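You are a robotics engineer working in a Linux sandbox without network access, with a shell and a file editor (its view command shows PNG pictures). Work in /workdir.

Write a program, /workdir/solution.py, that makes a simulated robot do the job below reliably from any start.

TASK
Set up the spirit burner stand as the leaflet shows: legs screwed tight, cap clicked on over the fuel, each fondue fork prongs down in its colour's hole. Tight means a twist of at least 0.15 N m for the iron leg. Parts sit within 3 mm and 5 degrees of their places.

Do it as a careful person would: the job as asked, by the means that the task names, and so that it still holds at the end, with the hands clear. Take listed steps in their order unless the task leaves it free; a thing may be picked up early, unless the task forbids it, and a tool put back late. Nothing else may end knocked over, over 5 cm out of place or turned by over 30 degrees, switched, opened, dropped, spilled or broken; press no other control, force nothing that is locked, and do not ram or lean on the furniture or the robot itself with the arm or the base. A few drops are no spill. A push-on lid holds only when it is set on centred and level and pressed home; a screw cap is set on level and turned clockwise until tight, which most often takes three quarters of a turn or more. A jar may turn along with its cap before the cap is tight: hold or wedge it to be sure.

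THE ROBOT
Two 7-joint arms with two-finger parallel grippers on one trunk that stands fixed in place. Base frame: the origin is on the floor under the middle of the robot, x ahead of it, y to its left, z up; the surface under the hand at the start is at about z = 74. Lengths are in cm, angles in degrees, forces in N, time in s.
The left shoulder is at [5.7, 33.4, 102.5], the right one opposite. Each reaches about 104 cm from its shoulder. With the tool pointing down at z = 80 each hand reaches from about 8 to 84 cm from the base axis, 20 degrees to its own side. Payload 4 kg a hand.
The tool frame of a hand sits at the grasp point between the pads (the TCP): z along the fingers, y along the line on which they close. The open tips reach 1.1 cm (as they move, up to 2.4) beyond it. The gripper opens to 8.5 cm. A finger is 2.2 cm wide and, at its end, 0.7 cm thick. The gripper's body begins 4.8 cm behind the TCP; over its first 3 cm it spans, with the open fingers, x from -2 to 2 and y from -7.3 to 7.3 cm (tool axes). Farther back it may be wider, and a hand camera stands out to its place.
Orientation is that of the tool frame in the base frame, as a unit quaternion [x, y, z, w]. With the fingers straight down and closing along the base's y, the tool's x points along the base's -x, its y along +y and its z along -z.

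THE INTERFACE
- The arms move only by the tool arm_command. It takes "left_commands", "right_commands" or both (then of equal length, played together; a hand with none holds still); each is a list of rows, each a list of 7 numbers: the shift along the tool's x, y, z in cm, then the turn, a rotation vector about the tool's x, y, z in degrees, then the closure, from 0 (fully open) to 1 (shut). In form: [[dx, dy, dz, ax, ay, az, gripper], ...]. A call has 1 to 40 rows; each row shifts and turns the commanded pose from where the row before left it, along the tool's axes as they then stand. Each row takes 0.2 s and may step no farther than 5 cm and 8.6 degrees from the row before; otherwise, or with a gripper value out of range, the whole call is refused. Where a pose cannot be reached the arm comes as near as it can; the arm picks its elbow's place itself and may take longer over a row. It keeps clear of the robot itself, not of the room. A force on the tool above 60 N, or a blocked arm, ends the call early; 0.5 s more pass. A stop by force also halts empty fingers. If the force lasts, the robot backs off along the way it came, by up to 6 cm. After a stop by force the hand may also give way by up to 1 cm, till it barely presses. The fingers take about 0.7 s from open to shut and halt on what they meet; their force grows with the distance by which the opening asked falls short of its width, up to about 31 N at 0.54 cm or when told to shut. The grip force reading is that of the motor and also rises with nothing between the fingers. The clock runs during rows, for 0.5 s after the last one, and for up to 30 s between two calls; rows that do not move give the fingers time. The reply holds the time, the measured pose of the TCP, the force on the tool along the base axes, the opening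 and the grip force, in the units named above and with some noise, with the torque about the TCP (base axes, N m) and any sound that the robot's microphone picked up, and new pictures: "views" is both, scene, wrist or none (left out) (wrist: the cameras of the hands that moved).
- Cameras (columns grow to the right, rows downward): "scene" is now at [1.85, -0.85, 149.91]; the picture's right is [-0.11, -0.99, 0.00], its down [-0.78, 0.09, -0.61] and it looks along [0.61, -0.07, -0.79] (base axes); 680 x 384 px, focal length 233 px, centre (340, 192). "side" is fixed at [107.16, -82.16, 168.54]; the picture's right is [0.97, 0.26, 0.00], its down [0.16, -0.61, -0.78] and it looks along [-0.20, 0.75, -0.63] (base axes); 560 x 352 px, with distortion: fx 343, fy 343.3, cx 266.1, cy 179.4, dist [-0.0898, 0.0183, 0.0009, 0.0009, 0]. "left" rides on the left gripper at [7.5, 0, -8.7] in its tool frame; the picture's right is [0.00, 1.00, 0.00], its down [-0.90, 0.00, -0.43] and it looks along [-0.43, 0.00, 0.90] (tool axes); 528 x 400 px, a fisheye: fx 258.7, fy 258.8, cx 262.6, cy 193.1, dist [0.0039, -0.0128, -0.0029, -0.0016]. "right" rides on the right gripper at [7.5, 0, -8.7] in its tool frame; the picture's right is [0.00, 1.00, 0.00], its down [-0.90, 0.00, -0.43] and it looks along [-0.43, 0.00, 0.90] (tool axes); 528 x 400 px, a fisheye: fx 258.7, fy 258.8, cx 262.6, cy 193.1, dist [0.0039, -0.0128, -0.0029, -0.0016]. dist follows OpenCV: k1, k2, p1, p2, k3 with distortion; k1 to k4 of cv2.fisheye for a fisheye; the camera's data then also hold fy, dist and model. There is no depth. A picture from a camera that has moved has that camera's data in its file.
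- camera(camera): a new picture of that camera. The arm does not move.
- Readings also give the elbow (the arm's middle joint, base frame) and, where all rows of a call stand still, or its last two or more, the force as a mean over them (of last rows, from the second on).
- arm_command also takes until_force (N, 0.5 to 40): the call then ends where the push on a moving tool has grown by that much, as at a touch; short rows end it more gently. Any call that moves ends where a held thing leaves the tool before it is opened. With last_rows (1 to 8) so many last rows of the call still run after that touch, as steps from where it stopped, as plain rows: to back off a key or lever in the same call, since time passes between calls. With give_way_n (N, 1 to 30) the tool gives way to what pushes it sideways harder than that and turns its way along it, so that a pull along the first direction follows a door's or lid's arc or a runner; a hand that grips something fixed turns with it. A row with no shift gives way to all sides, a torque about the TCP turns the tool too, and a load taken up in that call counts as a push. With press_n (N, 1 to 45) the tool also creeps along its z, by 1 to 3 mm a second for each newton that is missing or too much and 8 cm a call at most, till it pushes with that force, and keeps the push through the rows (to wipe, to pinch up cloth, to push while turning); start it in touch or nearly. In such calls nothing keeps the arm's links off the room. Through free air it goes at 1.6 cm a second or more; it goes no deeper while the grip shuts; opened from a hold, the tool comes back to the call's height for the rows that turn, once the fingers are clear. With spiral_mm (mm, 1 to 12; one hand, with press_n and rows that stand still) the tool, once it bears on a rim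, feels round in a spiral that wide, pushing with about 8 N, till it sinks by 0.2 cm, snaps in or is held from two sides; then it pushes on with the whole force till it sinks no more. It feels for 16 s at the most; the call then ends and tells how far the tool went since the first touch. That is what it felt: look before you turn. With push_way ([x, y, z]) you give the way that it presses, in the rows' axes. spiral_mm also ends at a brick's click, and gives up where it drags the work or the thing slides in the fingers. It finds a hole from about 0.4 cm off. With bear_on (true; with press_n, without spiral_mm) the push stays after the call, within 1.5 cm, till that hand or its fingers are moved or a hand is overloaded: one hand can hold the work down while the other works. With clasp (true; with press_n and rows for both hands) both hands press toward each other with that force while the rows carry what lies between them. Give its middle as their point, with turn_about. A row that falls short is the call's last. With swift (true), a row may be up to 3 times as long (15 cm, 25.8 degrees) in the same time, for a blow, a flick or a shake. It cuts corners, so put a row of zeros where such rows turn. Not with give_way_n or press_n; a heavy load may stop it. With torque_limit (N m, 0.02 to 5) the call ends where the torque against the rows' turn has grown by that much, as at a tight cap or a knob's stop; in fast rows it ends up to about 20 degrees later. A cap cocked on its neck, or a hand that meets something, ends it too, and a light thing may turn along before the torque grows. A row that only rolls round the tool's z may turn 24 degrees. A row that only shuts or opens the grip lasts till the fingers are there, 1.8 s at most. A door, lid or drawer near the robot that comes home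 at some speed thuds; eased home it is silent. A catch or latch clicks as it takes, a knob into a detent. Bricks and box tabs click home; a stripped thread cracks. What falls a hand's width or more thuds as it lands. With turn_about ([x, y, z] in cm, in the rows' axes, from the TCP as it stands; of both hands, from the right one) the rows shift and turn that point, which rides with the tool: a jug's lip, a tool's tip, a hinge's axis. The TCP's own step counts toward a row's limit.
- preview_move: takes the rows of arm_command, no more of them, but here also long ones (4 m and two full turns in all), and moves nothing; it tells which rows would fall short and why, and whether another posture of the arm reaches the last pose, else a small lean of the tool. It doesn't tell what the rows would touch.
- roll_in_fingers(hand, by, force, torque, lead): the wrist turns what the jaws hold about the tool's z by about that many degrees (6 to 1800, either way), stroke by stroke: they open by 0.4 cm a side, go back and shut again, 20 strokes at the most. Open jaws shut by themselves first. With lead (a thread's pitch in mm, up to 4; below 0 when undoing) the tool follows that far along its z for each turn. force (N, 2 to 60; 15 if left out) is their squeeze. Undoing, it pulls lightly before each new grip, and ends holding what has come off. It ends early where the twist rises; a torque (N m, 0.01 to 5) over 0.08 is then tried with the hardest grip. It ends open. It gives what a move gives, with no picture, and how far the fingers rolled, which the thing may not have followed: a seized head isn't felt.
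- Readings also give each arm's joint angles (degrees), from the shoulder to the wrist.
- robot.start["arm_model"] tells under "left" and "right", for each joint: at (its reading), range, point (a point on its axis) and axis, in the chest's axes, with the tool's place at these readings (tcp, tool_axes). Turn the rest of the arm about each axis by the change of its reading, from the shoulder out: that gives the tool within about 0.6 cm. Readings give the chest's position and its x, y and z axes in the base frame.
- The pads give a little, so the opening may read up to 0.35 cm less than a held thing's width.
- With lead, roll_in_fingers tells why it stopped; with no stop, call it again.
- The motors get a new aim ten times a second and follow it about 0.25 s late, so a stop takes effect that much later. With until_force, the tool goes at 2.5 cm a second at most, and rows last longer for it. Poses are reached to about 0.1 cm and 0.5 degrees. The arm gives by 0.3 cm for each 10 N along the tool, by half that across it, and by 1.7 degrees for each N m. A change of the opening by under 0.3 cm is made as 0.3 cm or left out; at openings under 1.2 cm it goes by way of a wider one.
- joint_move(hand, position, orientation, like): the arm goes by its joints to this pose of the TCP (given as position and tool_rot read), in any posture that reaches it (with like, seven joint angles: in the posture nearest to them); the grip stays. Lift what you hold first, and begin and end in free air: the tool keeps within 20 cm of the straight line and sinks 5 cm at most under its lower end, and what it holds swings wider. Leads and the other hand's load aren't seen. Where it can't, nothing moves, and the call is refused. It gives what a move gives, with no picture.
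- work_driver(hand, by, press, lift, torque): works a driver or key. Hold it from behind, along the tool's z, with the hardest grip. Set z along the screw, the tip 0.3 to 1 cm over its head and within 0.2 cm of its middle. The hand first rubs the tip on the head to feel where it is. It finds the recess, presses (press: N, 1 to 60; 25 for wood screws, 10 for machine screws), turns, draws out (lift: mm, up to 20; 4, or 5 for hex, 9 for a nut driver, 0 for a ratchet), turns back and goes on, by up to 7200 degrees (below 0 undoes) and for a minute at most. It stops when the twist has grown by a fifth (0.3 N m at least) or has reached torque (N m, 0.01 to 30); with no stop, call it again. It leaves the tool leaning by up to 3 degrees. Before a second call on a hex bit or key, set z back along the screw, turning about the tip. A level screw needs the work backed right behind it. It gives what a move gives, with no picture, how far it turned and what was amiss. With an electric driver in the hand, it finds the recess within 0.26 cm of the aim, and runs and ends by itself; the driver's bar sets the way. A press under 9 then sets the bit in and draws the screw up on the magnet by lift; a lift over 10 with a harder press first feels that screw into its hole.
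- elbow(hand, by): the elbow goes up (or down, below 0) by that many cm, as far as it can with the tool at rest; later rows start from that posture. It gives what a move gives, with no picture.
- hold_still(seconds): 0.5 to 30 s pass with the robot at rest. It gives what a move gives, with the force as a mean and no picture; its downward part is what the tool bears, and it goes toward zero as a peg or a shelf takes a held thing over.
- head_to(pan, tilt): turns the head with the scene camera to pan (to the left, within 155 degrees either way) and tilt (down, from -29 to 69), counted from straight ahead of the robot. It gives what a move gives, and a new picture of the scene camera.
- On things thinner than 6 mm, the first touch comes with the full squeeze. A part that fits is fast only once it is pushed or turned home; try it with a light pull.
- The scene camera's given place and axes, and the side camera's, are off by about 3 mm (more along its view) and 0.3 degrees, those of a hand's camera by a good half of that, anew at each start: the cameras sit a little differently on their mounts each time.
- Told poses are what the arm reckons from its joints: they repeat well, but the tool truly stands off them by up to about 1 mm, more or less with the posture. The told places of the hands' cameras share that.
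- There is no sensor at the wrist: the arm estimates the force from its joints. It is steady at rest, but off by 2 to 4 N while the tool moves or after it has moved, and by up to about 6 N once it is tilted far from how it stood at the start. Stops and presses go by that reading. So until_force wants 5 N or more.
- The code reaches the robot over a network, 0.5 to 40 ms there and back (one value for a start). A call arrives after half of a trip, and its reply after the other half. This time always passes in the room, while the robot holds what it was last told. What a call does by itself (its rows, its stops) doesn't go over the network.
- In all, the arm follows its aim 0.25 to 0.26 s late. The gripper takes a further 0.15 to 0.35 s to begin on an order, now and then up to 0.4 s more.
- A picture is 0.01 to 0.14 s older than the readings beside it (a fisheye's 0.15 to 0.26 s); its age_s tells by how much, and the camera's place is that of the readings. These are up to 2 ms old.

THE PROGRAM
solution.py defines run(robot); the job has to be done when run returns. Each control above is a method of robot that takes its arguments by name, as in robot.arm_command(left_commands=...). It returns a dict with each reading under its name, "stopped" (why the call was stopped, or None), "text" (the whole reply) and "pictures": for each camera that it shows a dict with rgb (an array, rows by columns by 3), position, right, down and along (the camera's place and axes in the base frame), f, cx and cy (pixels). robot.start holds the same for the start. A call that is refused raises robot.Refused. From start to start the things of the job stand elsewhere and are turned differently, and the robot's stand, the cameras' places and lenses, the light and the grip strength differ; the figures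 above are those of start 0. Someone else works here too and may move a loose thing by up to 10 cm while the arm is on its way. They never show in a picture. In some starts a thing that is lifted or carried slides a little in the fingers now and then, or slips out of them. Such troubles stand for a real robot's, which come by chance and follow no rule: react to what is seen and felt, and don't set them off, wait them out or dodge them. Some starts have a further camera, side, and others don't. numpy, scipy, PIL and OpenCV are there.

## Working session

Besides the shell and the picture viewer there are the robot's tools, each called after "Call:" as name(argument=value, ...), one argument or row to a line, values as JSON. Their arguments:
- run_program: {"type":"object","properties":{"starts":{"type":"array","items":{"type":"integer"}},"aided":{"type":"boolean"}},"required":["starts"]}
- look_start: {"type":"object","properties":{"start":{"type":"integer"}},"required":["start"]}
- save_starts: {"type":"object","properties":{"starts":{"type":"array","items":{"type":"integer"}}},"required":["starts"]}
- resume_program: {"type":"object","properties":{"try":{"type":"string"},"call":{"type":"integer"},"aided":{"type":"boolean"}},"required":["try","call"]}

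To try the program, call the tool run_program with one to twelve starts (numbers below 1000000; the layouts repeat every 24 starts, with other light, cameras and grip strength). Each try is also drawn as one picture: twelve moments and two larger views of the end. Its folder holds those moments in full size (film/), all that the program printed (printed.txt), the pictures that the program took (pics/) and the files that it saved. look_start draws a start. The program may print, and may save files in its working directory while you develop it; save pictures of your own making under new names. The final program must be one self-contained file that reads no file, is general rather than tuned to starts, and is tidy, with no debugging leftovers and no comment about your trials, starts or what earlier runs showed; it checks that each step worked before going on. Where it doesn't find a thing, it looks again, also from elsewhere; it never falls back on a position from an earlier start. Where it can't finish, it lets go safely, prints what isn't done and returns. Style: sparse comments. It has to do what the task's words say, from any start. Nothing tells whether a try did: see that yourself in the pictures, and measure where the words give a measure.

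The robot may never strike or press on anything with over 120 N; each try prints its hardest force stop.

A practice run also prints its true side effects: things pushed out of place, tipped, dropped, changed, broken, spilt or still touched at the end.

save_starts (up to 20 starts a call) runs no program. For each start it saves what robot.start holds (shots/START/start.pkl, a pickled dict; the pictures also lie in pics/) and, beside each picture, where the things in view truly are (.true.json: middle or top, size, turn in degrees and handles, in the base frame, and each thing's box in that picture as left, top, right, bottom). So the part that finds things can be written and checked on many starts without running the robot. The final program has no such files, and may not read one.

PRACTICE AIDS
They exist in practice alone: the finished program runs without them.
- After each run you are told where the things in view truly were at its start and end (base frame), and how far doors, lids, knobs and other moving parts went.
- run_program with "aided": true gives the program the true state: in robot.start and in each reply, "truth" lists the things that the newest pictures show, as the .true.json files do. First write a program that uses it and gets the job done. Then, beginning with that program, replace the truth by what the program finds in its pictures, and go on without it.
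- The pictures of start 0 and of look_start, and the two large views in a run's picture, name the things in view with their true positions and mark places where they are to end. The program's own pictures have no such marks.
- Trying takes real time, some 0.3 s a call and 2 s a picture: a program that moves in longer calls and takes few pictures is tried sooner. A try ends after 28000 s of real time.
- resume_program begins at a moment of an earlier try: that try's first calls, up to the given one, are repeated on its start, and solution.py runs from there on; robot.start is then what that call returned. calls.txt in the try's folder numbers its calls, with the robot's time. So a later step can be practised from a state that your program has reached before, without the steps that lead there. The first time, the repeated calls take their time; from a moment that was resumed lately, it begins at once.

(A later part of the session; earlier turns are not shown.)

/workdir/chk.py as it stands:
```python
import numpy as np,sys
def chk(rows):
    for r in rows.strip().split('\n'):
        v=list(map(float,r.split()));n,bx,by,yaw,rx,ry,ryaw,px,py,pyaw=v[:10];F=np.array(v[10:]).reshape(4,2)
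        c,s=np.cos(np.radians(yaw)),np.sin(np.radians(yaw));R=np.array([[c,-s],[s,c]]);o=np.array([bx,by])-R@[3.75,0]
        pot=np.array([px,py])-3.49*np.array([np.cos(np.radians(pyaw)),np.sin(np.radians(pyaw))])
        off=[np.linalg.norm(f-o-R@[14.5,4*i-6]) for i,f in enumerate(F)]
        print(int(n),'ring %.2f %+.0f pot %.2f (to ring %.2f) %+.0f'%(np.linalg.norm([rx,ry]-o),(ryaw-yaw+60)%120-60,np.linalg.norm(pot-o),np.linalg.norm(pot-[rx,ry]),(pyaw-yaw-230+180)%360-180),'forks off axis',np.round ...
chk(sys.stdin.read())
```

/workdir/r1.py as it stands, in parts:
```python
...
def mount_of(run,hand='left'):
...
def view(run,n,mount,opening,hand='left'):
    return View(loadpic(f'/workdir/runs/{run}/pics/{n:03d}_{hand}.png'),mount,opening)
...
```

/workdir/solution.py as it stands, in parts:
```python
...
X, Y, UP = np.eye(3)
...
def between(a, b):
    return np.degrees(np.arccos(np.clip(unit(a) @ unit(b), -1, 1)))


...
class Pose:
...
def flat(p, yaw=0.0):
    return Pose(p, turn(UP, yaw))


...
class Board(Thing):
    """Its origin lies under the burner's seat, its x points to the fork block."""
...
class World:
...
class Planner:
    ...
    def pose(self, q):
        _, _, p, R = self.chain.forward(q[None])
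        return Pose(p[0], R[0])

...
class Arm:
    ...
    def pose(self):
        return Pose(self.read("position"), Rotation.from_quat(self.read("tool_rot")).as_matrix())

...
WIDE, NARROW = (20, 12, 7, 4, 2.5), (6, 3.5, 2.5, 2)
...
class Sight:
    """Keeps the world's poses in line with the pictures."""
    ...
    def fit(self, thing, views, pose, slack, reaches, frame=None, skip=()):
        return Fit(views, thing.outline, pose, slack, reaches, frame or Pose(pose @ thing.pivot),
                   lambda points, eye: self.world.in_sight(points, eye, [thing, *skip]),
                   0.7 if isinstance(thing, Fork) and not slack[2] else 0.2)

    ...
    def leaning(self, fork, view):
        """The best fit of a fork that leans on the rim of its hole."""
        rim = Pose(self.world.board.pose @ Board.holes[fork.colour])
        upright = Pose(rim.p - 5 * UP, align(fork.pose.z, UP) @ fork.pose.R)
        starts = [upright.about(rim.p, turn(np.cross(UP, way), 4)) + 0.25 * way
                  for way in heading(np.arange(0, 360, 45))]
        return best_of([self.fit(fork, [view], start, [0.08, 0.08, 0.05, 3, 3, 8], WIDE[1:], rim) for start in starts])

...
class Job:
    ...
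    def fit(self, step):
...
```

Call:
run_program(
  starts=[320,321,322,323,324,325,326,327,328,329,330,335],
)

```text
start 320: the program ran to its end; ended at 1628 s after 868 calls; force stops 0; side effects: none; picture: runs/078_start320/film.png
truly, at the start (base frame, cm): fondue board middle [49.3, 4.6, 77.5], turned -2.0 degrees; burner cup middle [72.5, 7.6, 75.2], turned -149.0 degrees; fuel tin middle [75.3, -11.8, 75.4], turned 151.0 degrees; pot ring middle [48.9, 36.0, 74.7], turned 78.0 degrees; small caquelon middle [79.9, 48.9, 77.4], turned 63.0 degrees; red dipping fork middle [55.7, -15.1, 76.1], turned -83.0 degrees; yellow dipping fork middle [56.2, -19.3, 76.1], turned -83.0 degrees; green dipping fork middle [56.7, -23.4, 76.1], turned -83.0 degrees; blue dipping fork middle [57.2, -27.6, 76.1], turned -83.0 degrees; iron leg middle [73.6, 25.6, 75.3], turned 108.0 degrees; iron leg middle [39.7, 20.4, 75.3], turned 154.0 degrees; iron leg middle [74.1, 15.9, 75.3], turned -7.0 degrees; burner cap middle [78.1, -31.2, 75.1], turned -49.0 degrees; fork rest middle [54.5, -21.6, 75.0], turned -83.0 degrees
truly, at the end (base frame, cm): fondue board middle [49.0, 4.5, 77.5], turned -2.0 degrees; burner cup middle [45.2, 4.7, 77.2], turned -173.0 degrees; fuel tin middle [45.2, 4.8, 77.8], turned -102.0 degrees; pot ring middle [45.2, 4.6, 85.3], turned 118.0 degrees; small caquelon middle [42.8, 1.9, 88.9], turned -132.0 degrees; red dipping fork middle [60.0, -1.6, 87.0], turned 117.0 degrees; yellow dipping fork middle [60.3, 2.1, 87.0], turned 89.0 degrees; green dipping fork middle [60.0, 6.7, 87.0], turned -31.0 degrees; blue dipping fork middle [59.6, 9.5, 87.0], turned -32.0 degrees; iron leg middle [45.5, 11.1,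 80.7], turned 68.0 degrees; iron leg middle [39.6, 1.7, 80.7], turned 138.0 degrees; iron leg middle [50.6, 1.3, 80.7], turned 67.0 degrees; burner cap middle [45.2, 4.7, 78.5], turned 69.0 degrees
282 s: the leg 1 slipped out of the fingers
880 s: the leg 3 has moved

start 321: the program ran to its end; ended at 1751 s after 976 calls; force stops 0; side effects: none; picture: runs/078_start321/film.png
truly, at the start (base frame, cm): fondue board middle [59.8, -1.0, 77.5], turned 19.0 degrees; burner cup middle [48.2, 22.4, 75.2], turned -25.0 degrees; fuel tin middle [34.2, 25.0, 75.4], turned -77.0 degrees; pot ring middle [74.5, -37.3, 74.7], turned 173.0 degrees; small caquelon middle [47.4, -41.5, 77.4], turned 92.0 degrees; red dipping fork middle [67.4, 18.1, 76.1], turned 87.0 degrees; yellow dipping fork middle [67.6, 22.3, 76.1], turned 87.0 degrees; green dipping fork middle [67.9, 26.5, 76.1], turned 87.0 degrees; blue dipping fork middle [68.1, 30.7, 76.1], turned 87.0 degrees; iron leg middle [84.4, 0.0, 75.3], turned 58.0 degrees; iron leg middle [62.4, -33.8, 75.3], turned 97.0 degrees; iron leg middle [63.2, -19.6, 75.3], turned 159.0 degrees; burner cap middle [58.1, 38.5, 75.1], turned -177.0 degrees; leaflet middle [31.6, -5.8, 87.3], turned 91.0 degrees; fork rest middle [69.8, 24.3, 75.0], turned 87.0 degrees
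truly, at the end (base frame, cm): fondue board middle [59.6, -1.2, 77.5], turned 20.0 degrees; burner cup middle [56.1, -2.4, 77.2], turned -35.0 degrees; fuel tin middle [56.1, -2.4, 77.8], turned -103.0 degrees; pot ring middle [56.0, -2.5, 85.3], turned 141.0 degrees; small caquelon middle [54.9, -5.7, 88.9], turned -110.0 degrees; red dipping fork middle [72.2, -2.8, 87.0], turned 124.0 degrees; yellow dipping fork middle [71.0, 0.6, 87.0], turned 95.0 degrees; green dipping fork middle [69.0, 3.9, 87.0], turned -10.0 degrees; blue dipping fork middle [67.6, 7.5, 87.0], turned -10.0 degrees; iron leg middle [53.9, 3.6, 80.7], turned 78.0 degrees; iron leg middle [51.9, -7.3, 80.7], turned 141.0 degrees; iron leg middle [62.3, -3.6, 80.7], turned -81.0 degrees; burner cap middle [56.1, -2.4, 78.5], turned 145.0 degrees
768 s: the leg 3 is not where it was

start 322: the program ran to its end; ended at 1575 s after 842 calls; force stops 0; side effects: none; picture: runs/078_start322/film.png
truly, at the start (base frame, cm): fondue board middle [50.3, 3.4, 77.5], turned -115.0 degrees; burner cup middle [71.7, -27.7, 75.2], turned 24.0 degrees; fuel tin middle [79.3, -23.2, 75.4], turned -153.0 degrees; pot ring middle [57.6, 47.6, 74.7], turned -6.0 degrees; small caquelon middle [80.9, 42.4, 77.4], turned 85.0 degrees; red dipping fork middle [54.0, -17.5, 76.1], turned -85.0 degrees; yellow dipping fork middle [54.4, -21.7, 76.1], turned -85.0 degrees; green dipping fork middle [54.8, -25.9, 76.1], turned -85.0 degrees; blue dipping fork middle [55.2, -30.0, 76.1], turned -85.0 degrees; iron leg middle [72.7, 5.6, 75.3], turned 52.0 degrees; iron leg middle [52.0, 34.0, 75.3], turned 179.0 degrees; iron leg middle [71.9, 21.2, 75.3], turned -99.0 degrees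; burner cap middle [62.2, -42.3, 75.1], turned -132.0 degrees; fork rest middle [52.6, -23.9, 75.0], turned -85.0 degrees
truly, at the end (base frame, cm): fondue board middle [50.0, 3.6, 77.5], turned -114.0 degrees; burner cup middle [51.5, 7.0, 77.2], turned 69.0 degrees; fuel tin middle [51.5, 7.0, 77.8], turned -74.0 degrees; pot ring middle [51.5, 7.0, 85.3], turned 6.0 degrees; small caquelon middle [49.9, 10.0, 88.9], turned 116.0 degrees; red dipping fork middle [40.5, -3.4, 87.0], turned 126.0 degrees; yellow dipping fork middle [44.1, -4.9, 87.0], turned 141.0 degrees; green dipping fork middle [46.9, -7.5, 87.0], turned -54.0 degrees; blue dipping fork middle [50.8, -9.0, 87.0], turned -39.0 degrees; iron leg middle [46.3, 3.3, 80.7], turned -80.0 degrees; iron leg middle [50.9, 13.4, 80.7], turned 59.0 degrees; iron leg middle [57.4, 4.4, 80.7], turned -55.0 degrees; burner cap middle [51.5, 7.0, 78.5], turned -85.0 degrees
532 s: the leg 2 slipped out of the fingers
1082 s: the pot ring has moved

start 323: the program ran to its end; ended at 1810 s after 1042 calls; force stops 0; side effects: none; picture: runs/078_start323/film.png
truly, at the start (base frame, cm): fondue board middle [52.0, 9.5, 77.5], turned 162.0 degrees; burner cup middle [84.1, -13.0, 75.2], turned -133.0 degrees; fuel tin middle [49.1, -28.7, 75.4], turned -110.0 degrees; pot ring middle [47.5, 41.4, 74.7], turned -53.0 degrees; small caquelon middle [80.3, 59.3, 77.4], turned 114.0 degrees; red dipping fork middle [66.2, -7.6, 76.1], turned -90.0 degrees; yellow dipping fork middle [66.1, -11.8, 76.1], turned -90.0 degrees; green dipping fork middle [66.1, -16.0, 76.1], turned -90.0 degrees; blue dipping fork middle [66.1, -20.2, 76.1], turned -90.0 degrees; iron leg middle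 [66.3, 40.7, 75.3], turned 81.0 degrees; iron leg middle [76.4, 24.2, 75.3], turned -157.0 degrees; iron leg middle [82.8, 40.9, 75.3], turned 155.0 degrees; burner cap middle [68.0, -33.1, 75.1], turned -137.0 degrees; fork rest middle [64.1, -13.8, 75.0], turned -90.0 degrees
truly, at the end (base frame, cm): fondue board middle [52.0, 9.5, 77.5], turned 162.0 degrees; burner cup middle [55.6, 8.4, 77.2], turned -136.0 degrees; fuel tin middle [55.6, 8.5, 77.8], turned -84.0 degrees; pot ring middle [55.6, 8.4, 85.3], turned 42.0 degrees; small caquelon middle [58.6, 10.2, 88.9], turned 32.0 degrees; red dipping fork middle [44.1, 19.1, 87.0], turned 132.0 degrees; yellow dipping fork middle [42.9, 15.2, 87.0], turned 133.0 degrees; green dipping fork middle [41.6, 11.4, 87.0], turned 133.0 degrees; blue dipping fork middle [40.4, 7.6, 87.0], turned 132.0 degrees; iron leg middle [61.8, 9.7, 80.7], turned -167.0 degrees; iron leg middle [51.3, 13.1, 80.7], turned 78.0 degrees; iron leg middle [53.6, 2.3, 80.7], turned 77.0 degrees; burner cap middle [55.6, 8.4, 78.5], turned -95.0 degrees
543 s: the leg 2 slipped out of the fingers
577 s: the leg 2 slipped out of the fingers
701 s: the leg 2 slipped out of the fingers
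840 s: the leg 2 slipped out of the fingers
894 s: the leg 2 slipped out of the fingers
1334 s: the pot ring slipped out of the fingers

start 324: the program ran to its end; ended at 1731 s after 965 calls; force stops 0; side effects: none; picture: runs/078_start324/film.png
truly, at the start (base frame, cm): fondue board middle [61.3, 0.4, 77.5], turned 173.0 degrees; burner cup middle [48.8, 16.7, 75.2], turned -164.0 degrees; fuel tin middle [49.0, 25.7, 75.4], turned 101.0 degrees; pot ring middle [64.5, -40.6, 74.7], turned 89.0 degrees; small caquelon middle [37.7, -41.1, 77.4], turned 103.0 degrees; red dipping fork middle [70.6, 21.6, 76.1], turned 84.0 degrees; yellow dipping fork middle [71.1, 25.8, 76.1], turned 84.0 degrees; green dipping fork middle [71.6, 29.9, 76.1], turned 84.0 degrees; blue dipping fork middle [72.0, 34.1, 76.1], turned 84.0 degrees; iron leg middle [89.7, -21.3, 75.3], turned -4.0 degrees; iron leg middle [72.9, -20.7, 75.3], turned 138.0 degrees; iron leg middle [54.8, -17.5, 75.3], turned -105.0 degrees; burner cap middle [37.9, 24.9, 75.1], turned -122.0 degrees; leaflet middle [31.1, -4.5, 87.3], turned 90.0 degrees
truly, at the end (base frame, cm): fondue board middle [57.8, 1.8, 77.5], turned 172.0 degrees; burner cup middle [61.5, 1.2, 77.2], turned -168.0 degrees; fuel tin middle [61.6, 1.2, 77.8], turned 100.0 degrees; pot ring middle [61.4, 1.3, 85.3], turned 172.0 degrees; small caquelon middle [64.2, 3.7, 88.9], turned 42.0 degrees; red dipping fork middle [47.5, 8.6, 87.0], turned -37.0 degrees; yellow dipping fork middle [47.7, 5.7, 87.0], turned 143.0 degrees; green dipping fork middle [47.3, 1.6, 87.0], turned 127.0 degrees; blue dipping fork middle [46.7, -2.4, 87.0], turned 127.0 degrees; iron leg middle [56.4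, 5.2, 80.7], turned -37.0 degrees; iron leg middle [67.4, 3.7, 80.7], turned -22.0 degrees; iron leg middle [60.6, -5.1, 80.7], turned -43.0 degrees; burner cap middle [61.5, 1.2, 78.5], turned -145.0 degrees
318 s: the leg 1 has moved
1595 s: the blue fork slipped out of the fingers

start 325: the program ran to its end; ended at 1684 s after 950 calls; force stops 0; side effects: none; picture: runs/078_start325/film.png
truly, at the start (base frame, cm): fondue board middle [62.5, -0.9, 77.5], turned 87.0 degrees; burner cup middle [41.2, 29.8, 75.2], turned 167.0 degrees; fuel tin middle [75.5, 40.8, 75.4], turned -117.0 degrees; pot ring middle [79.4, -40.5, 74.7], turned -67.0 degrees; small caquelon middle [41.5, -39.5, 77.4], turned 84.0 degrees; red dipping fork middle [68.3, 17.7, 76.1], turned 89.0 degrees; yellow dipping fork middle [68.4, 21.9, 76.1], turned 89.0 degrees; green dipping fork middle [68.4, 26.1, 76.1], turned 89.0 degrees; blue dipping fork middle [68.5, 30.3, 76.1], turned 89.0 degrees; iron leg middle [85.6, -4.8, 75.3], turned -52.0 degrees; iron leg middle [75.2, -24.1, 75.3], turned -134.0 degrees; iron leg middle [56.9, -24.0, 75.3], turned -12.0 degrees; burner cap middle [46.2, -2.2, 75.1], turned -125.0 degrees; leaflet middle [31.1, -4.5, 87.3], turned 90.0 degrees; fork rest middle [70.4, 24.0, 75.0], turned 89.0 degrees
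truly, at the end (base frame, cm): fondue board middle [62.5, -1.0, 77.5], turned 87.0 degrees; burner cup middle [62.3, -4.8, 77.2], turned 158.0 degrees; fuel tin middle [62.3, -4.8, 77.8], turned -155.0 degrees; pot ring middle [62.2, -4.7, 85.3], turned -33.0 degrees; small caquelon middle [64.8, -7.3, 88.9], turned -44.0 degrees; red dipping fork middle [69.2, 8.7, 87.0], turned 12.0 degrees; yellow dipping fork middle [65.6, 9.9, 87.0], turned 116.0 degrees; green dipping fork middle [61.6, 10.1, 87.0], turned 116.0 degrees; blue dipping fork middle [57.7, 10.3, 87.0], turned 116.0 degrees; iron leg middle [65.1, -10.5, 80.7], turned -109.0 degrees; iron leg middle [65.8, 0.6, 80.7], turned -89.0 degrees; iron leg middle [55.8, -4.4, 80.7], turned -58.0 degrees; burner cap middle [62.3, -4.8, 78.5], turned -146.0 degrees
361 s: the leg 1 has slid too far to be screwed in

start 326: the program ran to its end; ended at 1564 s after 859 calls; force stops 0; side effects: none; picture: runs/078_start326/film.png
truly, at the start (base frame, cm): fondue board middle [52.4, 1.9, 77.5], turned -82.0 degrees; burner cup middle [74.9, -7.6, 75.2], turned -117.0 degrees; fuel tin middle [71.6, -20.1, 75.4], turned -73.0 degrees; pot ring middle [47.4, 36.9, 74.7], turned -154.0 degrees; small caquelon middle [83.0, 41.2, 77.4], turned -87.0 degrees; red dipping fork middle [55.6, -18.4, 76.1], turned -99.0 degrees; yellow dipping fork middle [55.0, -22.6, 76.1], turned -99.0 degrees; green dipping fork middle [54.3, -26.7, 76.1], turned -99.0 degrees; blue dipping fork middle [53.7, -30.9, 76.1], turned -99.0 degrees; iron leg middle [39.2, 21.9, 75.3], turned -29.0 degrees; iron leg middle [67.9, 13.9, 75.3], turned -102.0 degrees; iron leg middle [70.5, 3.4, 75.3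], turned 25.0 degrees; burner cap middle [79.6, -33.4, 75.1], turned -138.0 degrees; fork rest middle [52.7, -24.3, 75.0], turned -99.0 degrees
truly, at the end (base frame, cm): fondue board middle [52.4, 2.0, 77.5], turned -82.0 degrees; burner cup middle [51.8, 5.8, 77.2], turned -48.0 degrees; fuel tin middle [51.7, 5.7, 77.8], turned -48.0 degrees; pot ring middle [52.0, 5.8, 85.3], turned -82.0 degrees; small caquelon middle [49.0, 7.5, 88.9], turned 147.0 degrees; red dipping fork middle [47.4, -9.1, 87.0], turned 67.0 degrees; yellow dipping fork middle [51.5, -9.4, 87.0], turned -37.0 degrees; green dipping fork middle [55.6, -9.0, 87.0], turned -22.0 degrees; blue dipping fork middle [59.6, -8.5, 87.0], turned -8.0 degrees; iron leg middle [58.3, 6.6, 80.7], turned 57.0 degrees; iron leg middle [49.5, -0.2, 80.7], turned -109.0 degrees; iron leg middle [48.0, 10.8, 80.7], turned 119.0 degrees; burner cap middle [51.8, 5.8, 78.5], turned -39.0 degrees

start 327: the program ran to its end; ended at 1398 s after 739 calls; force stops 0; side effects: none; picture: runs/078_start327/film.png
truly, at the start (base frame, cm): fondue board middle [45.9, 2.6, 77.5], turned -60.0 degrees; burner cup middle [66.1, -11.6, 75.2], turned -178.0 degrees; fuel tin middle [74.9, -32.2, 75.4], turned -68.0 degrees; pot ring middle [48.4, 41.8, 74.7], turned 84.0 degrees; small caquelon middle [77.1, 43.2, 77.4], turned -70.0 degrees; red dipping fork middle [60.6, -19.5, 76.1], turned -98.0 degrees; yellow dipping fork middle [59.9, -23.6, 76.1], turned -98.0 degrees; green dipping fork middle [59.3, -27.8, 76.1], turned -98.0 degrees; blue dipping fork middle [58.7, -32.0, 76.1], turned -98.0 degrees; iron leg middle [79.1, 21.6, 75.3], turned 84.0 degrees; iron leg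 middle [38.8, 25.7, 75.3], turned -100.0 degrees; iron leg middle [49.1, 26.2, 75.3], turned 164.0 degrees; burner cap middle [53.4, -40.4, 75.1], turned 176.0 degrees; fork rest middle [57.7, -25.4, 75.0], turned -98.0 degrees
truly, at the end (base frame, cm): fondue board middle [45.8, 2.6, 77.5], turned -60.0 degrees; burner cup middle [44.0, 5.7, 77.2], turned -145.0 degrees; fuel tin middle [43.9, 5.7, 77.8], turned -3.0 degrees; pot ring middle [43.9, 5.8, 85.3], turned 59.0 degrees; small caquelon middle [40.5, 6.5, 88.9], turned 170.0 degrees; red dipping fork middle [46.5, -9.7, 87.0], turned 90.0 degrees; yellow dipping fork middle [49.1, -8.3, 87.0], turned -31.0 degrees; green dipping fork middle [52.7, -6.3, 87.0], turned -30.0 degrees; blue dipping fork middle [56.3, -4.4, 87.0], turned -15.0 degrees; iron leg middle [38.4, 9.0, 80.7], turned 78.0 degrees; iron leg middle [49.5, 9.0, 80.7], turned -157.0 degrees; iron leg middle [43.9, -0.6, 80.7], turned 152.0 degrees; burner cap middle [44.0, 5.7, 78.5], turned -133.0 degrees

start 328: the program ran to its end; ended at 1557 s after 846 calls; force stops 0; side effects: none; picture: runs/078_start328/film.png
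truly, at the start (base frame, cm): fondue board middle [53.1, 0.7, 77.5], turned 97.0 degrees; burner cup middle [70.5, -10.2, 75.2], turned -39.0 degrees; fuel tin middle [83.6, -29.1, 75.4], turned -75.0 degrees; pot ring middle [45.7, 43.9, 74.7], turned 41.0 degrees; small caquelon middle [80.5, 40.0, 77.4], turned 173.0 degrees; red dipping fork middle [58.8, -19.0, 76.1], turned -86.0 degrees; yellow dipping fork middle [59.1, -23.2, 76.1], turned -86.0 degrees; green dipping fork middle [59.4, -27.4, 76.1], turned -86.0 degrees; blue dipping fork middle [59.6, -31.5, 76.1], turned -86.0 degrees; iron leg middle [57.0, 21.2, 75.3], turned 59.0 degrees; iron leg middle [71.3, 5.6, 75.3], turned 168.0 degrees; iron leg middle [39.0, 22.0, 75.3], turned 129.0 degrees; burner cap middle [77.9, -42.5, 75.1], turned 26.0 degrees; fork rest middle [57.2, -25.4, 75.0], turned -86.0 degrees
truly, at the end (base frame, cm): fondue board middle [53.1, 0.7, 77.5], turned 97.0 degrees; burner cup middle [53.5, -3.1, 77.2], turned -17.0 degrees; fuel tin middle [53.5, -3.1, 77.8], turned 44.0 degrees; pot ring middle [53.6, -3.0, 85.3], turned 97.0 degrees; small caquelon middle [56.4, -5.0, 88.9], turned -35.0 degrees; red dipping fork middle [58.3, 12.4, 87.0], turned 127.0 degrees; yellow dipping fork middle [54.3, 12.0, 87.0], turned 126.0 degrees; green dipping fork middle [50.3, 11.5, 87.0], turned 126.0 degrees; blue dipping fork middle [46.4, 11.0, 87.0], turned 127.0 degrees; iron leg middle [57.3, -8.2, 80.7], turned 67.0 degrees; iron leg middle [47.2, -3.8, 80.7], turned 49.0 degrees; burner cap middle [53.5, -3.1, 78.5], turned 125.0 degrees
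793 s: the leg 3 has moved

start 329: the program ran to its end; ended at 2184 s after 1265 calls; force stops 0; side effects: none; picture: runs/078_start329/film.png
truly, at the start (base frame, cm): fondue board middle [64.5, -9.2, 77.5], turned 90.0 degrees; burner cup middle [52.2, 36.8, 75.2], turned -118.0 degrees; fuel tin middle [70.1, 33.5, 75.4], turned 107.0 degrees; pot ring middle [65.3, -33.2, 74.7], turned -177.0 degrees; small caquelon middle [48.9, -40.1, 77.4], turned -90.0 degrees; red dipping fork middle [69.0, 12.9, 76.1], turned 87.0 degrees; yellow dipping fork middle [69.2, 17.0, 76.1], turned 87.0 degrees; green dipping fork middle [69.4, 21.2, 76.1], turned 87.0 degrees; blue dipping fork middle [69.6, 25.4, 76.1], turned 87.0 degrees; iron leg middle [81.3, 3.4, 75.3], turned 74.0 degrees; iron leg middle [83.3, -26.6, 75.3], turned -59.0 degrees; iron leg middle [50.0, -12.7, 75.3], turned 78.0 degrees; burner cap middle [29.6, 22.8, 75.1], turned -19.0 degrees; leaflet middle [35.7, -3.9, 87.3], turned 87.0 degrees; fork rest middle [71.3, 19.0, 75.0], turned 87.0 degrees
truly, at the end (base frame, cm): fondue board middle [64.5, -9.2, 77.5], turned 90.0 degrees; burner cup middle [64.6, -13.0, 77.2], turned 90.0 degrees; fuel tin middle [64.6, -13.0, 77.8], turned 39.0 degrees; pot ring middle [64.6, -13.0, 85.3], turned -150.0 degrees; small caquelon middle [67.3, -15.3, 88.9], turned -40.0 degrees; red dipping fork middle [70.7, 0.9, 87.0], turned 14.0 degrees; yellow dipping fork middle [67.0, 1.8, 87.0], turned 120.0 degrees; green dipping fork middle [63.1, 1.9, 87.0], turned 121.0 degrees; blue dipping fork middle [58.5, 1.0, 87.0], turned 90.0 degrees; iron leg middle [67.8, -18.5, 80.7], turned 95.0 degrees; iron leg middle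 [67.7, -7.4, 80.7], turned -115.0 degrees; iron leg middle [58.1, -13.0, 80.7], turned 82.0 degrees; burner cap middle [64.6, -13.0, 78.5], turned -38.0 degrees
799 s: the leg 3 slipped out of the fingers
852 s: no way is found to bring the leg 3 to its place
885 s: no way is found to bring the leg 3 to its place
922 s: the leg 3 has moved
977 s: the leg 3 is not where it was
1036 s: no way is found to bring the leg 3 to its place
1054 s: no way is found to bring the leg 3 to its place
1111 s: the leg 3 slipped out of the fingers
1759 s: the green fork is not where it was
1938 s: the blue fork slipped out of the fingers
1996 s: the blue fork slipped out of the fingers

start 330: the program ran to its end; ended at 1586 s after 902 calls; force stops 0; side effects: none; picture: runs/078_start330/film.png
truly, at the start (base frame, cm): fondue board middle [53.8, -2.4, 77.5], turned 128.0 degrees; burner cup middle [74.8, -45.2, 75.2], turned -95.0 degrees; fuel tin middle [87.6, -35.7, 75.4], turned -123.0 degrees; pot ring middle [57.3, 39.5, 74.7], turned 27.0 degrees; small caquelon middle [83.0, 40.4, 77.4], turned -19.0 degrees; red dipping fork middle [65.8, -23.1, 76.1], turned -89.0 degrees; yellow dipping fork middle [65.9, -27.3, 76.1], turned -89.0 degrees; green dipping fork middle [66.0, -31.5, 76.1], turned -89.0 degrees; blue dipping fork middle [66.0, -35.7, 76.1], turned -89.0 degrees; iron leg middle [76.3, 17.4, 75.3], turned 109.0 degrees; iron leg middle [61.0, 18.9, 75.3], turned -168.0 degrees; iron leg middle [76.8, -4.0, 75.3], turned 35.0 degrees; burner cap middle [63.3, -43.5, 75.1], turned 65.0 degrees; fork rest middle [63.9, -29.4, 75.0], turned -89.0 degrees
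truly, at the end (base frame, cm): fondue board middle [53.9, -2.4, 77.5], turned 128.0 degrees; burner cup middle [56.2, -5.3, 77.2], turned -41.0 degrees; fuel tin middle [56.3, -5.3, 77.8], turned -38.0 degrees; pot ring middle [56.2, -5.4, 85.3], turned -112.0 degrees; small caquelon middle [59.8, -5.5, 88.9], turned -2.0 degrees; red dipping fork middle [51.7, 8.9, 87.0], turned -24.0 degrees; yellow dipping fork middle [49.4, 7.4, 87.0], turned 99.0 degrees; green dipping fork middle [46.3, 4.9, 87.0], turned 98.0 degrees; blue dipping fork middle [42.4, 3.0, 87.0], turned -172.0 degrees; iron leg middle [55.3, 0.9, 80.7], turned 85.0 degrees; iron leg middle [62.1, -7.8, 80.7], turned 175.0 degrees; iron leg middle [51.2, -9.3, 80.7], turned 61.0 degrees; burner cap middle [56.2, -5.3, 78.5], turned 105.0 degrees
155 s: the fuel tin is not where it was

start 335: the program ran to its end; ended at 1720 s after 892 calls; force stops 0; side effects: none; picture: runs/078_start335/film.png
truly, at the start (base frame, cm): fondue board middle [61.6, 0.1, 77.5], turned -93.0 degrees; burner cup middle [90.8, -27.5, 75.2], turned -111.0 degrees; fuel tin middle [78.9, 3.8, 75.4], turned -11.0 degrees; pot ring middle [54.9, 41.3, 74.7], turned 47.0 degrees; small caquelon middle [80.9, 43.4, 77.4], turned -50.0 degrees; red dipping fork middle [64.8, -20.8, 76.1], turned -84.0 degrees; yellow dipping fork middle [65.2, -24.9, 76.1], turned -84.0 degrees; green dipping fork middle [65.6, -29.1, 76.1], turned -84.0 degrees; blue dipping fork middle [66.0, -33.3, 76.1], turned -84.0 degrees; iron leg middle [75.6, 19.5, 75.3], turned 86.0 degrees; iron leg middle [61.0, 25.3, 75.3], turned 159.0 degrees; iron leg middle [47.1, -1.3, 75.3], turned 98.0 degrees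; burner cap middle [58.5, -43.6, 75.1], turned -58.0 degrees; fork rest middle [63.4, -27.2, 75.0], turned -84.0 degrees
truly, at the end (base frame, cm): fondue board middle [61.1, 0.6, 77.5], turned -93.0 degrees; burner cup middle [61.4, 4.3, 77.2], turned -89.0 degrees; fuel tin middle [61.4, 4.1, 77.8], turned 32.0 degrees; pot ring middle [61.3, 4.3, 85.3], turned -94.0 degrees; small caquelon middle [58.8, 6.8, 88.9], turned 137.0 degrees; red dipping fork middle [54.0, -9.4, 87.0], turned 117.0 degrees; yellow dipping fork middle [58.3, -10.7, 87.0], turned -19.0 degrees; green dipping fork middle [62.5, -10.9, 87.0], turned -4.0 degrees; blue dipping fork middle [66.3, -9.9, 87.0], turned -168.0 degrees; iron leg middle [67.7, 3.9, 80.7], turned 92.0 degrees; iron leg middle [57.8, -1.0, 80.7], turned 92.0 degrees; iron leg middle [58.4, 10.0, 80.7], turned 97.0 degrees; burner cap middle [61.4, 4.3, 78.5], turned -16.0 degrees
110 s: the burner cup is not where it was
572 s: the leg 2 slipped out of the fingers
628 s: the leg 2 slipped out of the fingers
685 s: the leg 2 slipped out of the fingers
```

```bash
cd /workdir && cp -r src /tmp/src_078 && python chk.py <<'EOF'
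320 49.0 4.5 -2 45.2 4.6 118 42.8 1.9 -132 60.0 -1.6 60.3 2.1 60.0 6.7 59.6 9.5
321 59.6 -1.2 20 56.0 -2.5 141 54.9 -5.7 -110 72.2 -2.8 71.0 0.6 69.0 3.9 67.6 7.5
322 50.0 3.6 -114 51.5 7.0 6 49.9 10.0 116 40.5 -3.4 44.1 -4.9 46.9 -7.5 50.8 -9.0
323 52.0 9.5 162 55.6 8.4 42 58.6 10.2 32 44.1 19.1 42.9 15.2 41.6 11.4 40.4 7.6
324 57.8 1.8 172 61.4 1.3 172 64.2 3.7 42 47.5 8.6 47.7 5.7 47.3 1.6 46.7 -2.4
325 62.5 -1.0 87 62.2 -4.7 -33 64.8 -7.3 -44 69.2 8.7 65.6 9.9 61.6 10.1 57.7 10.3
326 52.4 2.0 -82 52.0 5.8 -82 49.0 7.5 147 47.4 -9.1 51.5 -9.4 55.6 -9.0 59.6 -8.5
327 45.8 2.6 -60 43.9 5.8 59 40.5 6.5 170 46.5 -9.7 49.1 -8.3 52.7 -6.3 56.3 -4.4
328 53.1 0.7 97 53.6 -3.0 97 56.4 -5.0 -35 58.3 12.4 54.3 12.0 50.3 11.5 46.4 11.0
329 64.5 -9.2 90 64.6 -13.0 -150 67.3 -15.3 -40 70.7 0.9 67.0 1.8 63.1 1.9 58.5 1.0
330 53.9 -2.4 128 56.2 -5.4 -112 59.8 -5.5 -2 51.7 8.9 49.4 7.4 46.3 4.9 42.4 3.0
335 61.1 0.6 -93 61.3 4.3 -94 58.8 6.8 137 54.0 -9.4 58.3 -10.7 62.5 -10.9 66.3 -9.9
EOF
for d in runs/078_*; do echo -n "$(basename $d) rolls $(grep -c roll_in $d/calls.txt) notdone $(grep -c 'Not done' $d/printed.txt); "; done; head -3 runs/078_start328/printed.txt
```

```text
320 ring 0.06 +0 pot 0.18 (to ring 0.12) +0 forks off axis [0.5 0.6 0.6 0.7]
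321 ring 0.08 +1 pot 0.06 (to ring 0.12) +0 forks off axis [0.6 0.6 0.5 0.6]
322 ring 0.04 +0 pot 0.19 (to ring 0.15) +0 forks off axis [0.5 0.6 0.7 0.5]
323 ring 0.07 +0 pot 0.07 (to ring 0.06) +0 forks off axis [0.7 0.7 0.7 0.7]
324 ring 0.12 +0 pot 0.13 (to ring 0.22) +0 forks off axis [0.8 0.5 0.5 0.5]
325 ring 0.11 +0 pot 0.13 (to ring 0.20) -1 forks off axis [0.7 0.6 0.6 0.7]
326 ring 0.15 +0 pot 0.12 (to ring 0.21) -1 forks off axis [0.7 0.6 0.7 0.7]
327 ring 0.05 -1 pot 0.05 (to ring 0.10) +0 forks off axis [0.5 0.7 0.6 0.7]
328 ring 0.05 +0 pot 0.03 (to ring 0.06) -2 forks off axis [0.6 0.7 0.6 0.7]
329 ring 0.11 +0 pot 0.17 (to ring 0.06) +0 forks off axis [0.7 0.6 0.7 0.6]
330 ring 0.05 +0 pot 0.11 (to ring 0.11) +0 forks off axis [0.9 0.6 0.6 0.6]
335 ring 0.05 -1 pot 0.09 (to ring 0.13) +0 forks off axis [0.7 0.7 0.7 0.6]
078_start320 rolls 6 notdone 0; 078_start321 rolls 6 notdone 0; 078_start322 rolls 6 notdone 0; 078_start323 rolls 6 notdone 0; 078_start324 rolls 6 notdone 0; 078_start325 rolls 6 notdone 0; 078_start326 rolls 6 notdone 0; 078_start327 rolls 6 notdone 0; 078_start328 rolls 6 notdone 0; 078_start329 rolls 6 notdone 0; 078_start330 rolls 6 notdone 0; 078_start335 rolls 6 notdone 0; 793 s: the leg 3 has moved
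```

View /workdir/runs/078_start329/film.png

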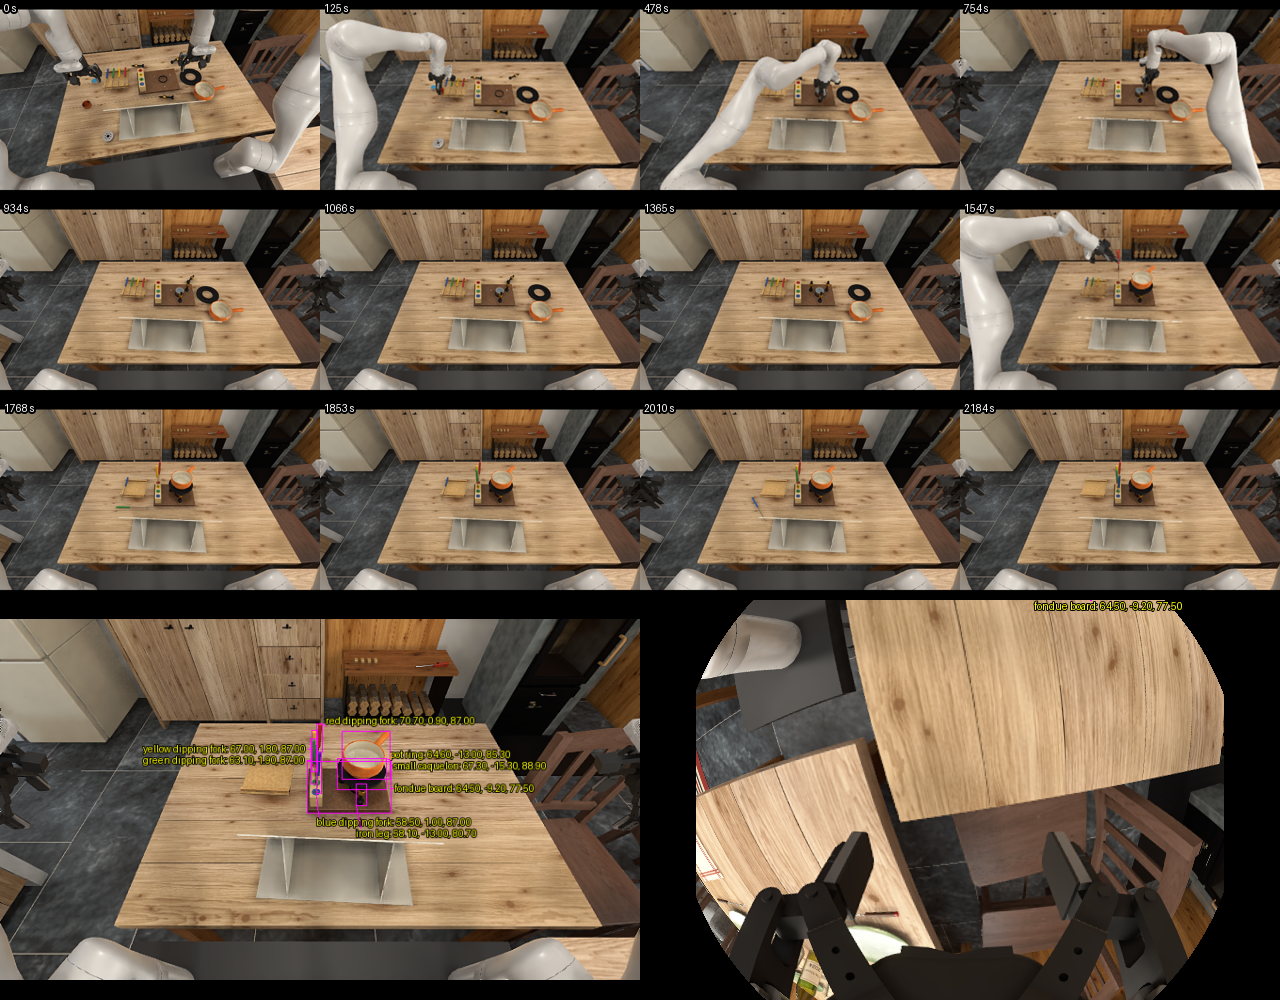

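View /workdir/runs/078_start328/film.png

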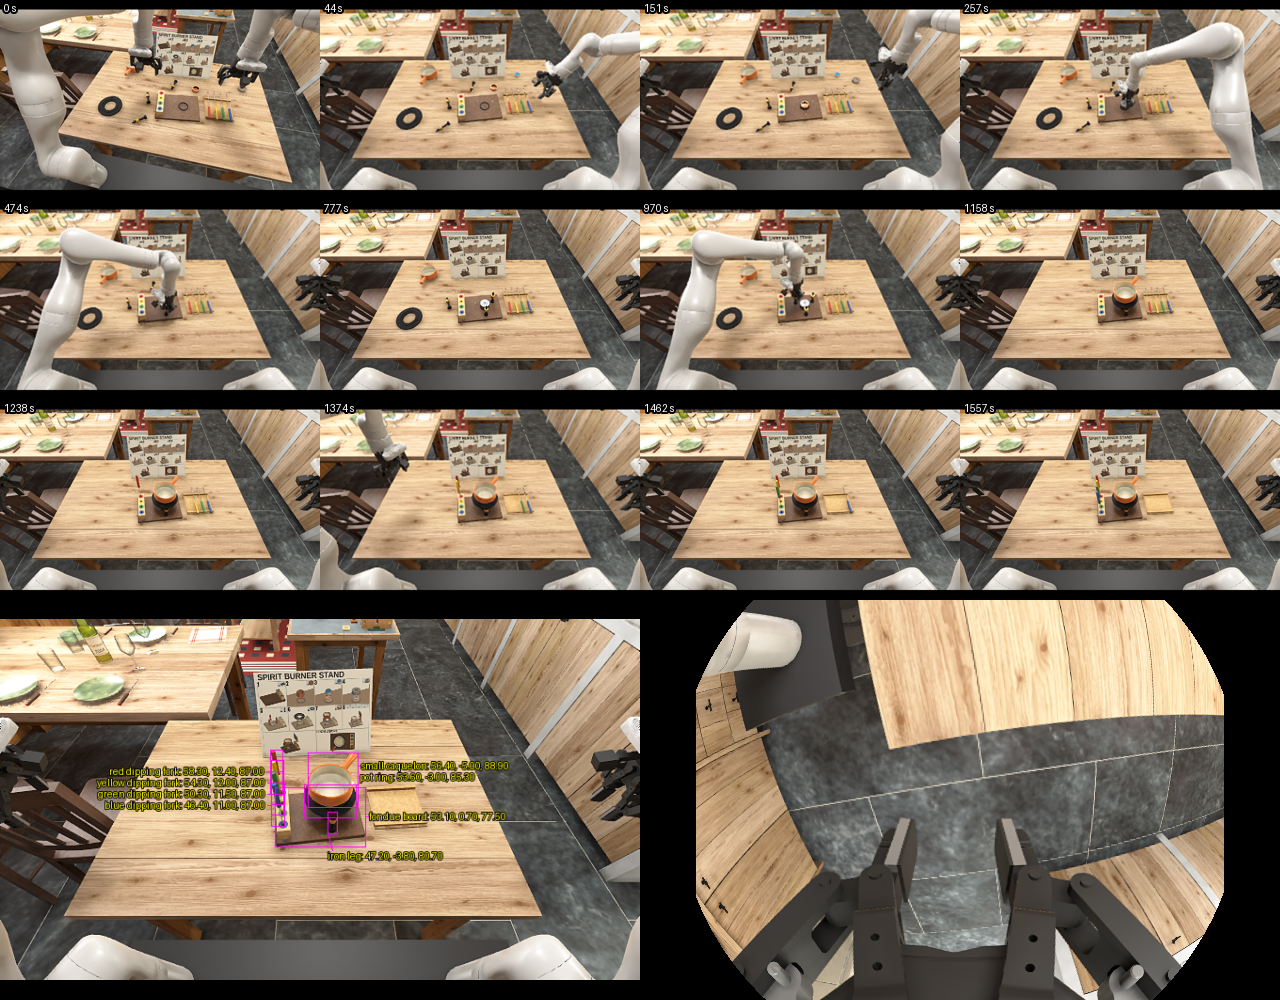

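```bash
cd /workdir && cat > t140.py <<'EOF'
from r1 import *
run='078_start330';M={h:mount_of(run,h)[0] for h in('left','right')}
w=World();s=Sight(w);B=flat([53.9,-2.4,74],128)@Pose([-3.76,0,0])
fs=sorted(glob.glob(f'runs/{run}/pics/*_[lr]*.png'),key=lambda f:int(os.path.basename(f).split('_')[0]))[-5:]
for f in fs:
    n,h=os.path.basename(f)[:-4].split('_');v=view(run,int(n),M[h],3.4,h)
    w.board.pose=B;w.pot.pose=B@flat(11.5*UP,230);w.ring.pose=B@flat(10.5*UP)
    for k,y in zip(w.forks,(-24,99,98,-172)): k.pose=flat(B@(Board.holes[k.colour]-5*UP),y)
    fb=s.fit(w.board,[v],B,[.3,.3,0,0,0,1],(10,*NARROW));w.board.pose=fb.pose
    print(n,h,'board %.2f'%fb.score,['%s %.1fdeg (%.2f/%d)'%(k.colour,between(g.pose.z,UP),g.score,g.count) for k in w.forks for g in [s.leaning(k,v)]])
EOF
python t140.py; cmp solution.py runs/078_start330/solution.py && echo same as tried; wc -l solution.py; grep -n "^import\|^from" solution.py; grep -n -i "open(\|truth\|pickle\|imwrite\|debug\|todo\|trial\|STEPS\b = [0-9]\|RESUME" solution.py; grep -n "print(" solution.py; grep -n "#" solution.py; python -m pyflakes solution.py 2>&1 | head
```

```text
942 right board 0.99 ['red 5.9deg (0.96/143)', 'yellow 3.0deg (0.90/144)', 'green 3.8deg (0.84/143)', 'blue 3.4deg (0.92/143)']
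945 right board 0.97 ['red 6.2deg (0.96/142)', 'yellow 3.3deg (0.97/143)', 'green 3.8deg (0.92/142)', 'blue 4.0deg (0.90/143)']
948 right board 1.00 ['red 6.3deg (0.94/143)', 'yellow 3.2deg (0.88/144)', 'green 3.9deg (0.84/143)', 'blue 3.4deg (0.94/143)']
951 right board 0.96 ['red 6.1deg (0.98/142)', 'yellow 3.3deg (0.95/143)', 'green 3.7deg (0.92/142)', 'blue 3.9deg (0.92/143)']
954 right board 0.99 ['red 5.9deg (0.96/143)', 'yellow 3.0deg (0.88/144)', 'green 3.6deg (0.62/143)', 'blue 3.6deg (0.92/143)']
same as tried
2771 solution.py
2:import copy
3:import itertools
4:import re
6:import cv2
7:import numpy as np
8:from scipy import ndimage
9:from scipy.sparse.csgraph import dijkstra
10:from scipy.spatial.transform import Rotation
504:                trials = best + lattice(near * step, near * step, near * look.turn * (len(yaws) > 1))
505:                fine = self.match(patches, stance, trials)
506:                best = np.average(trials, 0, np.exp((fine - fine.max()) * 80))
1100:        def along(trial):
1101:            line = wire(3 * UP, 12 * UP, 0.42, trial.inverse() @ view.pose.p)
1102:            *_, fall, seen = edge_profiles(view, line, trial, 2)
1109:        def plain(trial):
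1111:            return np.tanh(10 * self.shaft(trial, view)) + max(self.prongs(trial, view)[1], 0.25)
1114:        return max((pose, self.spun(pose)), key=lambda trial: trial.z @ self.pose.z if known else plain(trial))
2507:                print("Not done:", "; ".join(name for name, _ in tasks[number:]))
2517:                print(f"{self.link.readings['clock']:.0f} s: {trouble}")
2530:                print(trouble)
386:# Ranges of log(red / green), log(blue / green) and log brightness, all relative to the table top.
1110:            # A seam in the table passes for a shaft, but not for prongs.
1256:            # Until it is found, the leaflet may stand anywhere.
1880:        # The gleam along the handle passes for an edge.
2109:                # Its place is known only roughly.
2200:            # The fingers would hide its handle.
2203:            # Across the picture it shows whichever way it points.
2470:        # Seen along their row, the forks hide each other.
2637:                # The top of the stud may have pushed it up in the fingers.
2644:                # A leg is not drawn back: if it has caught the thread, it would lift the board.
python3.13: No module named pyflakes
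```

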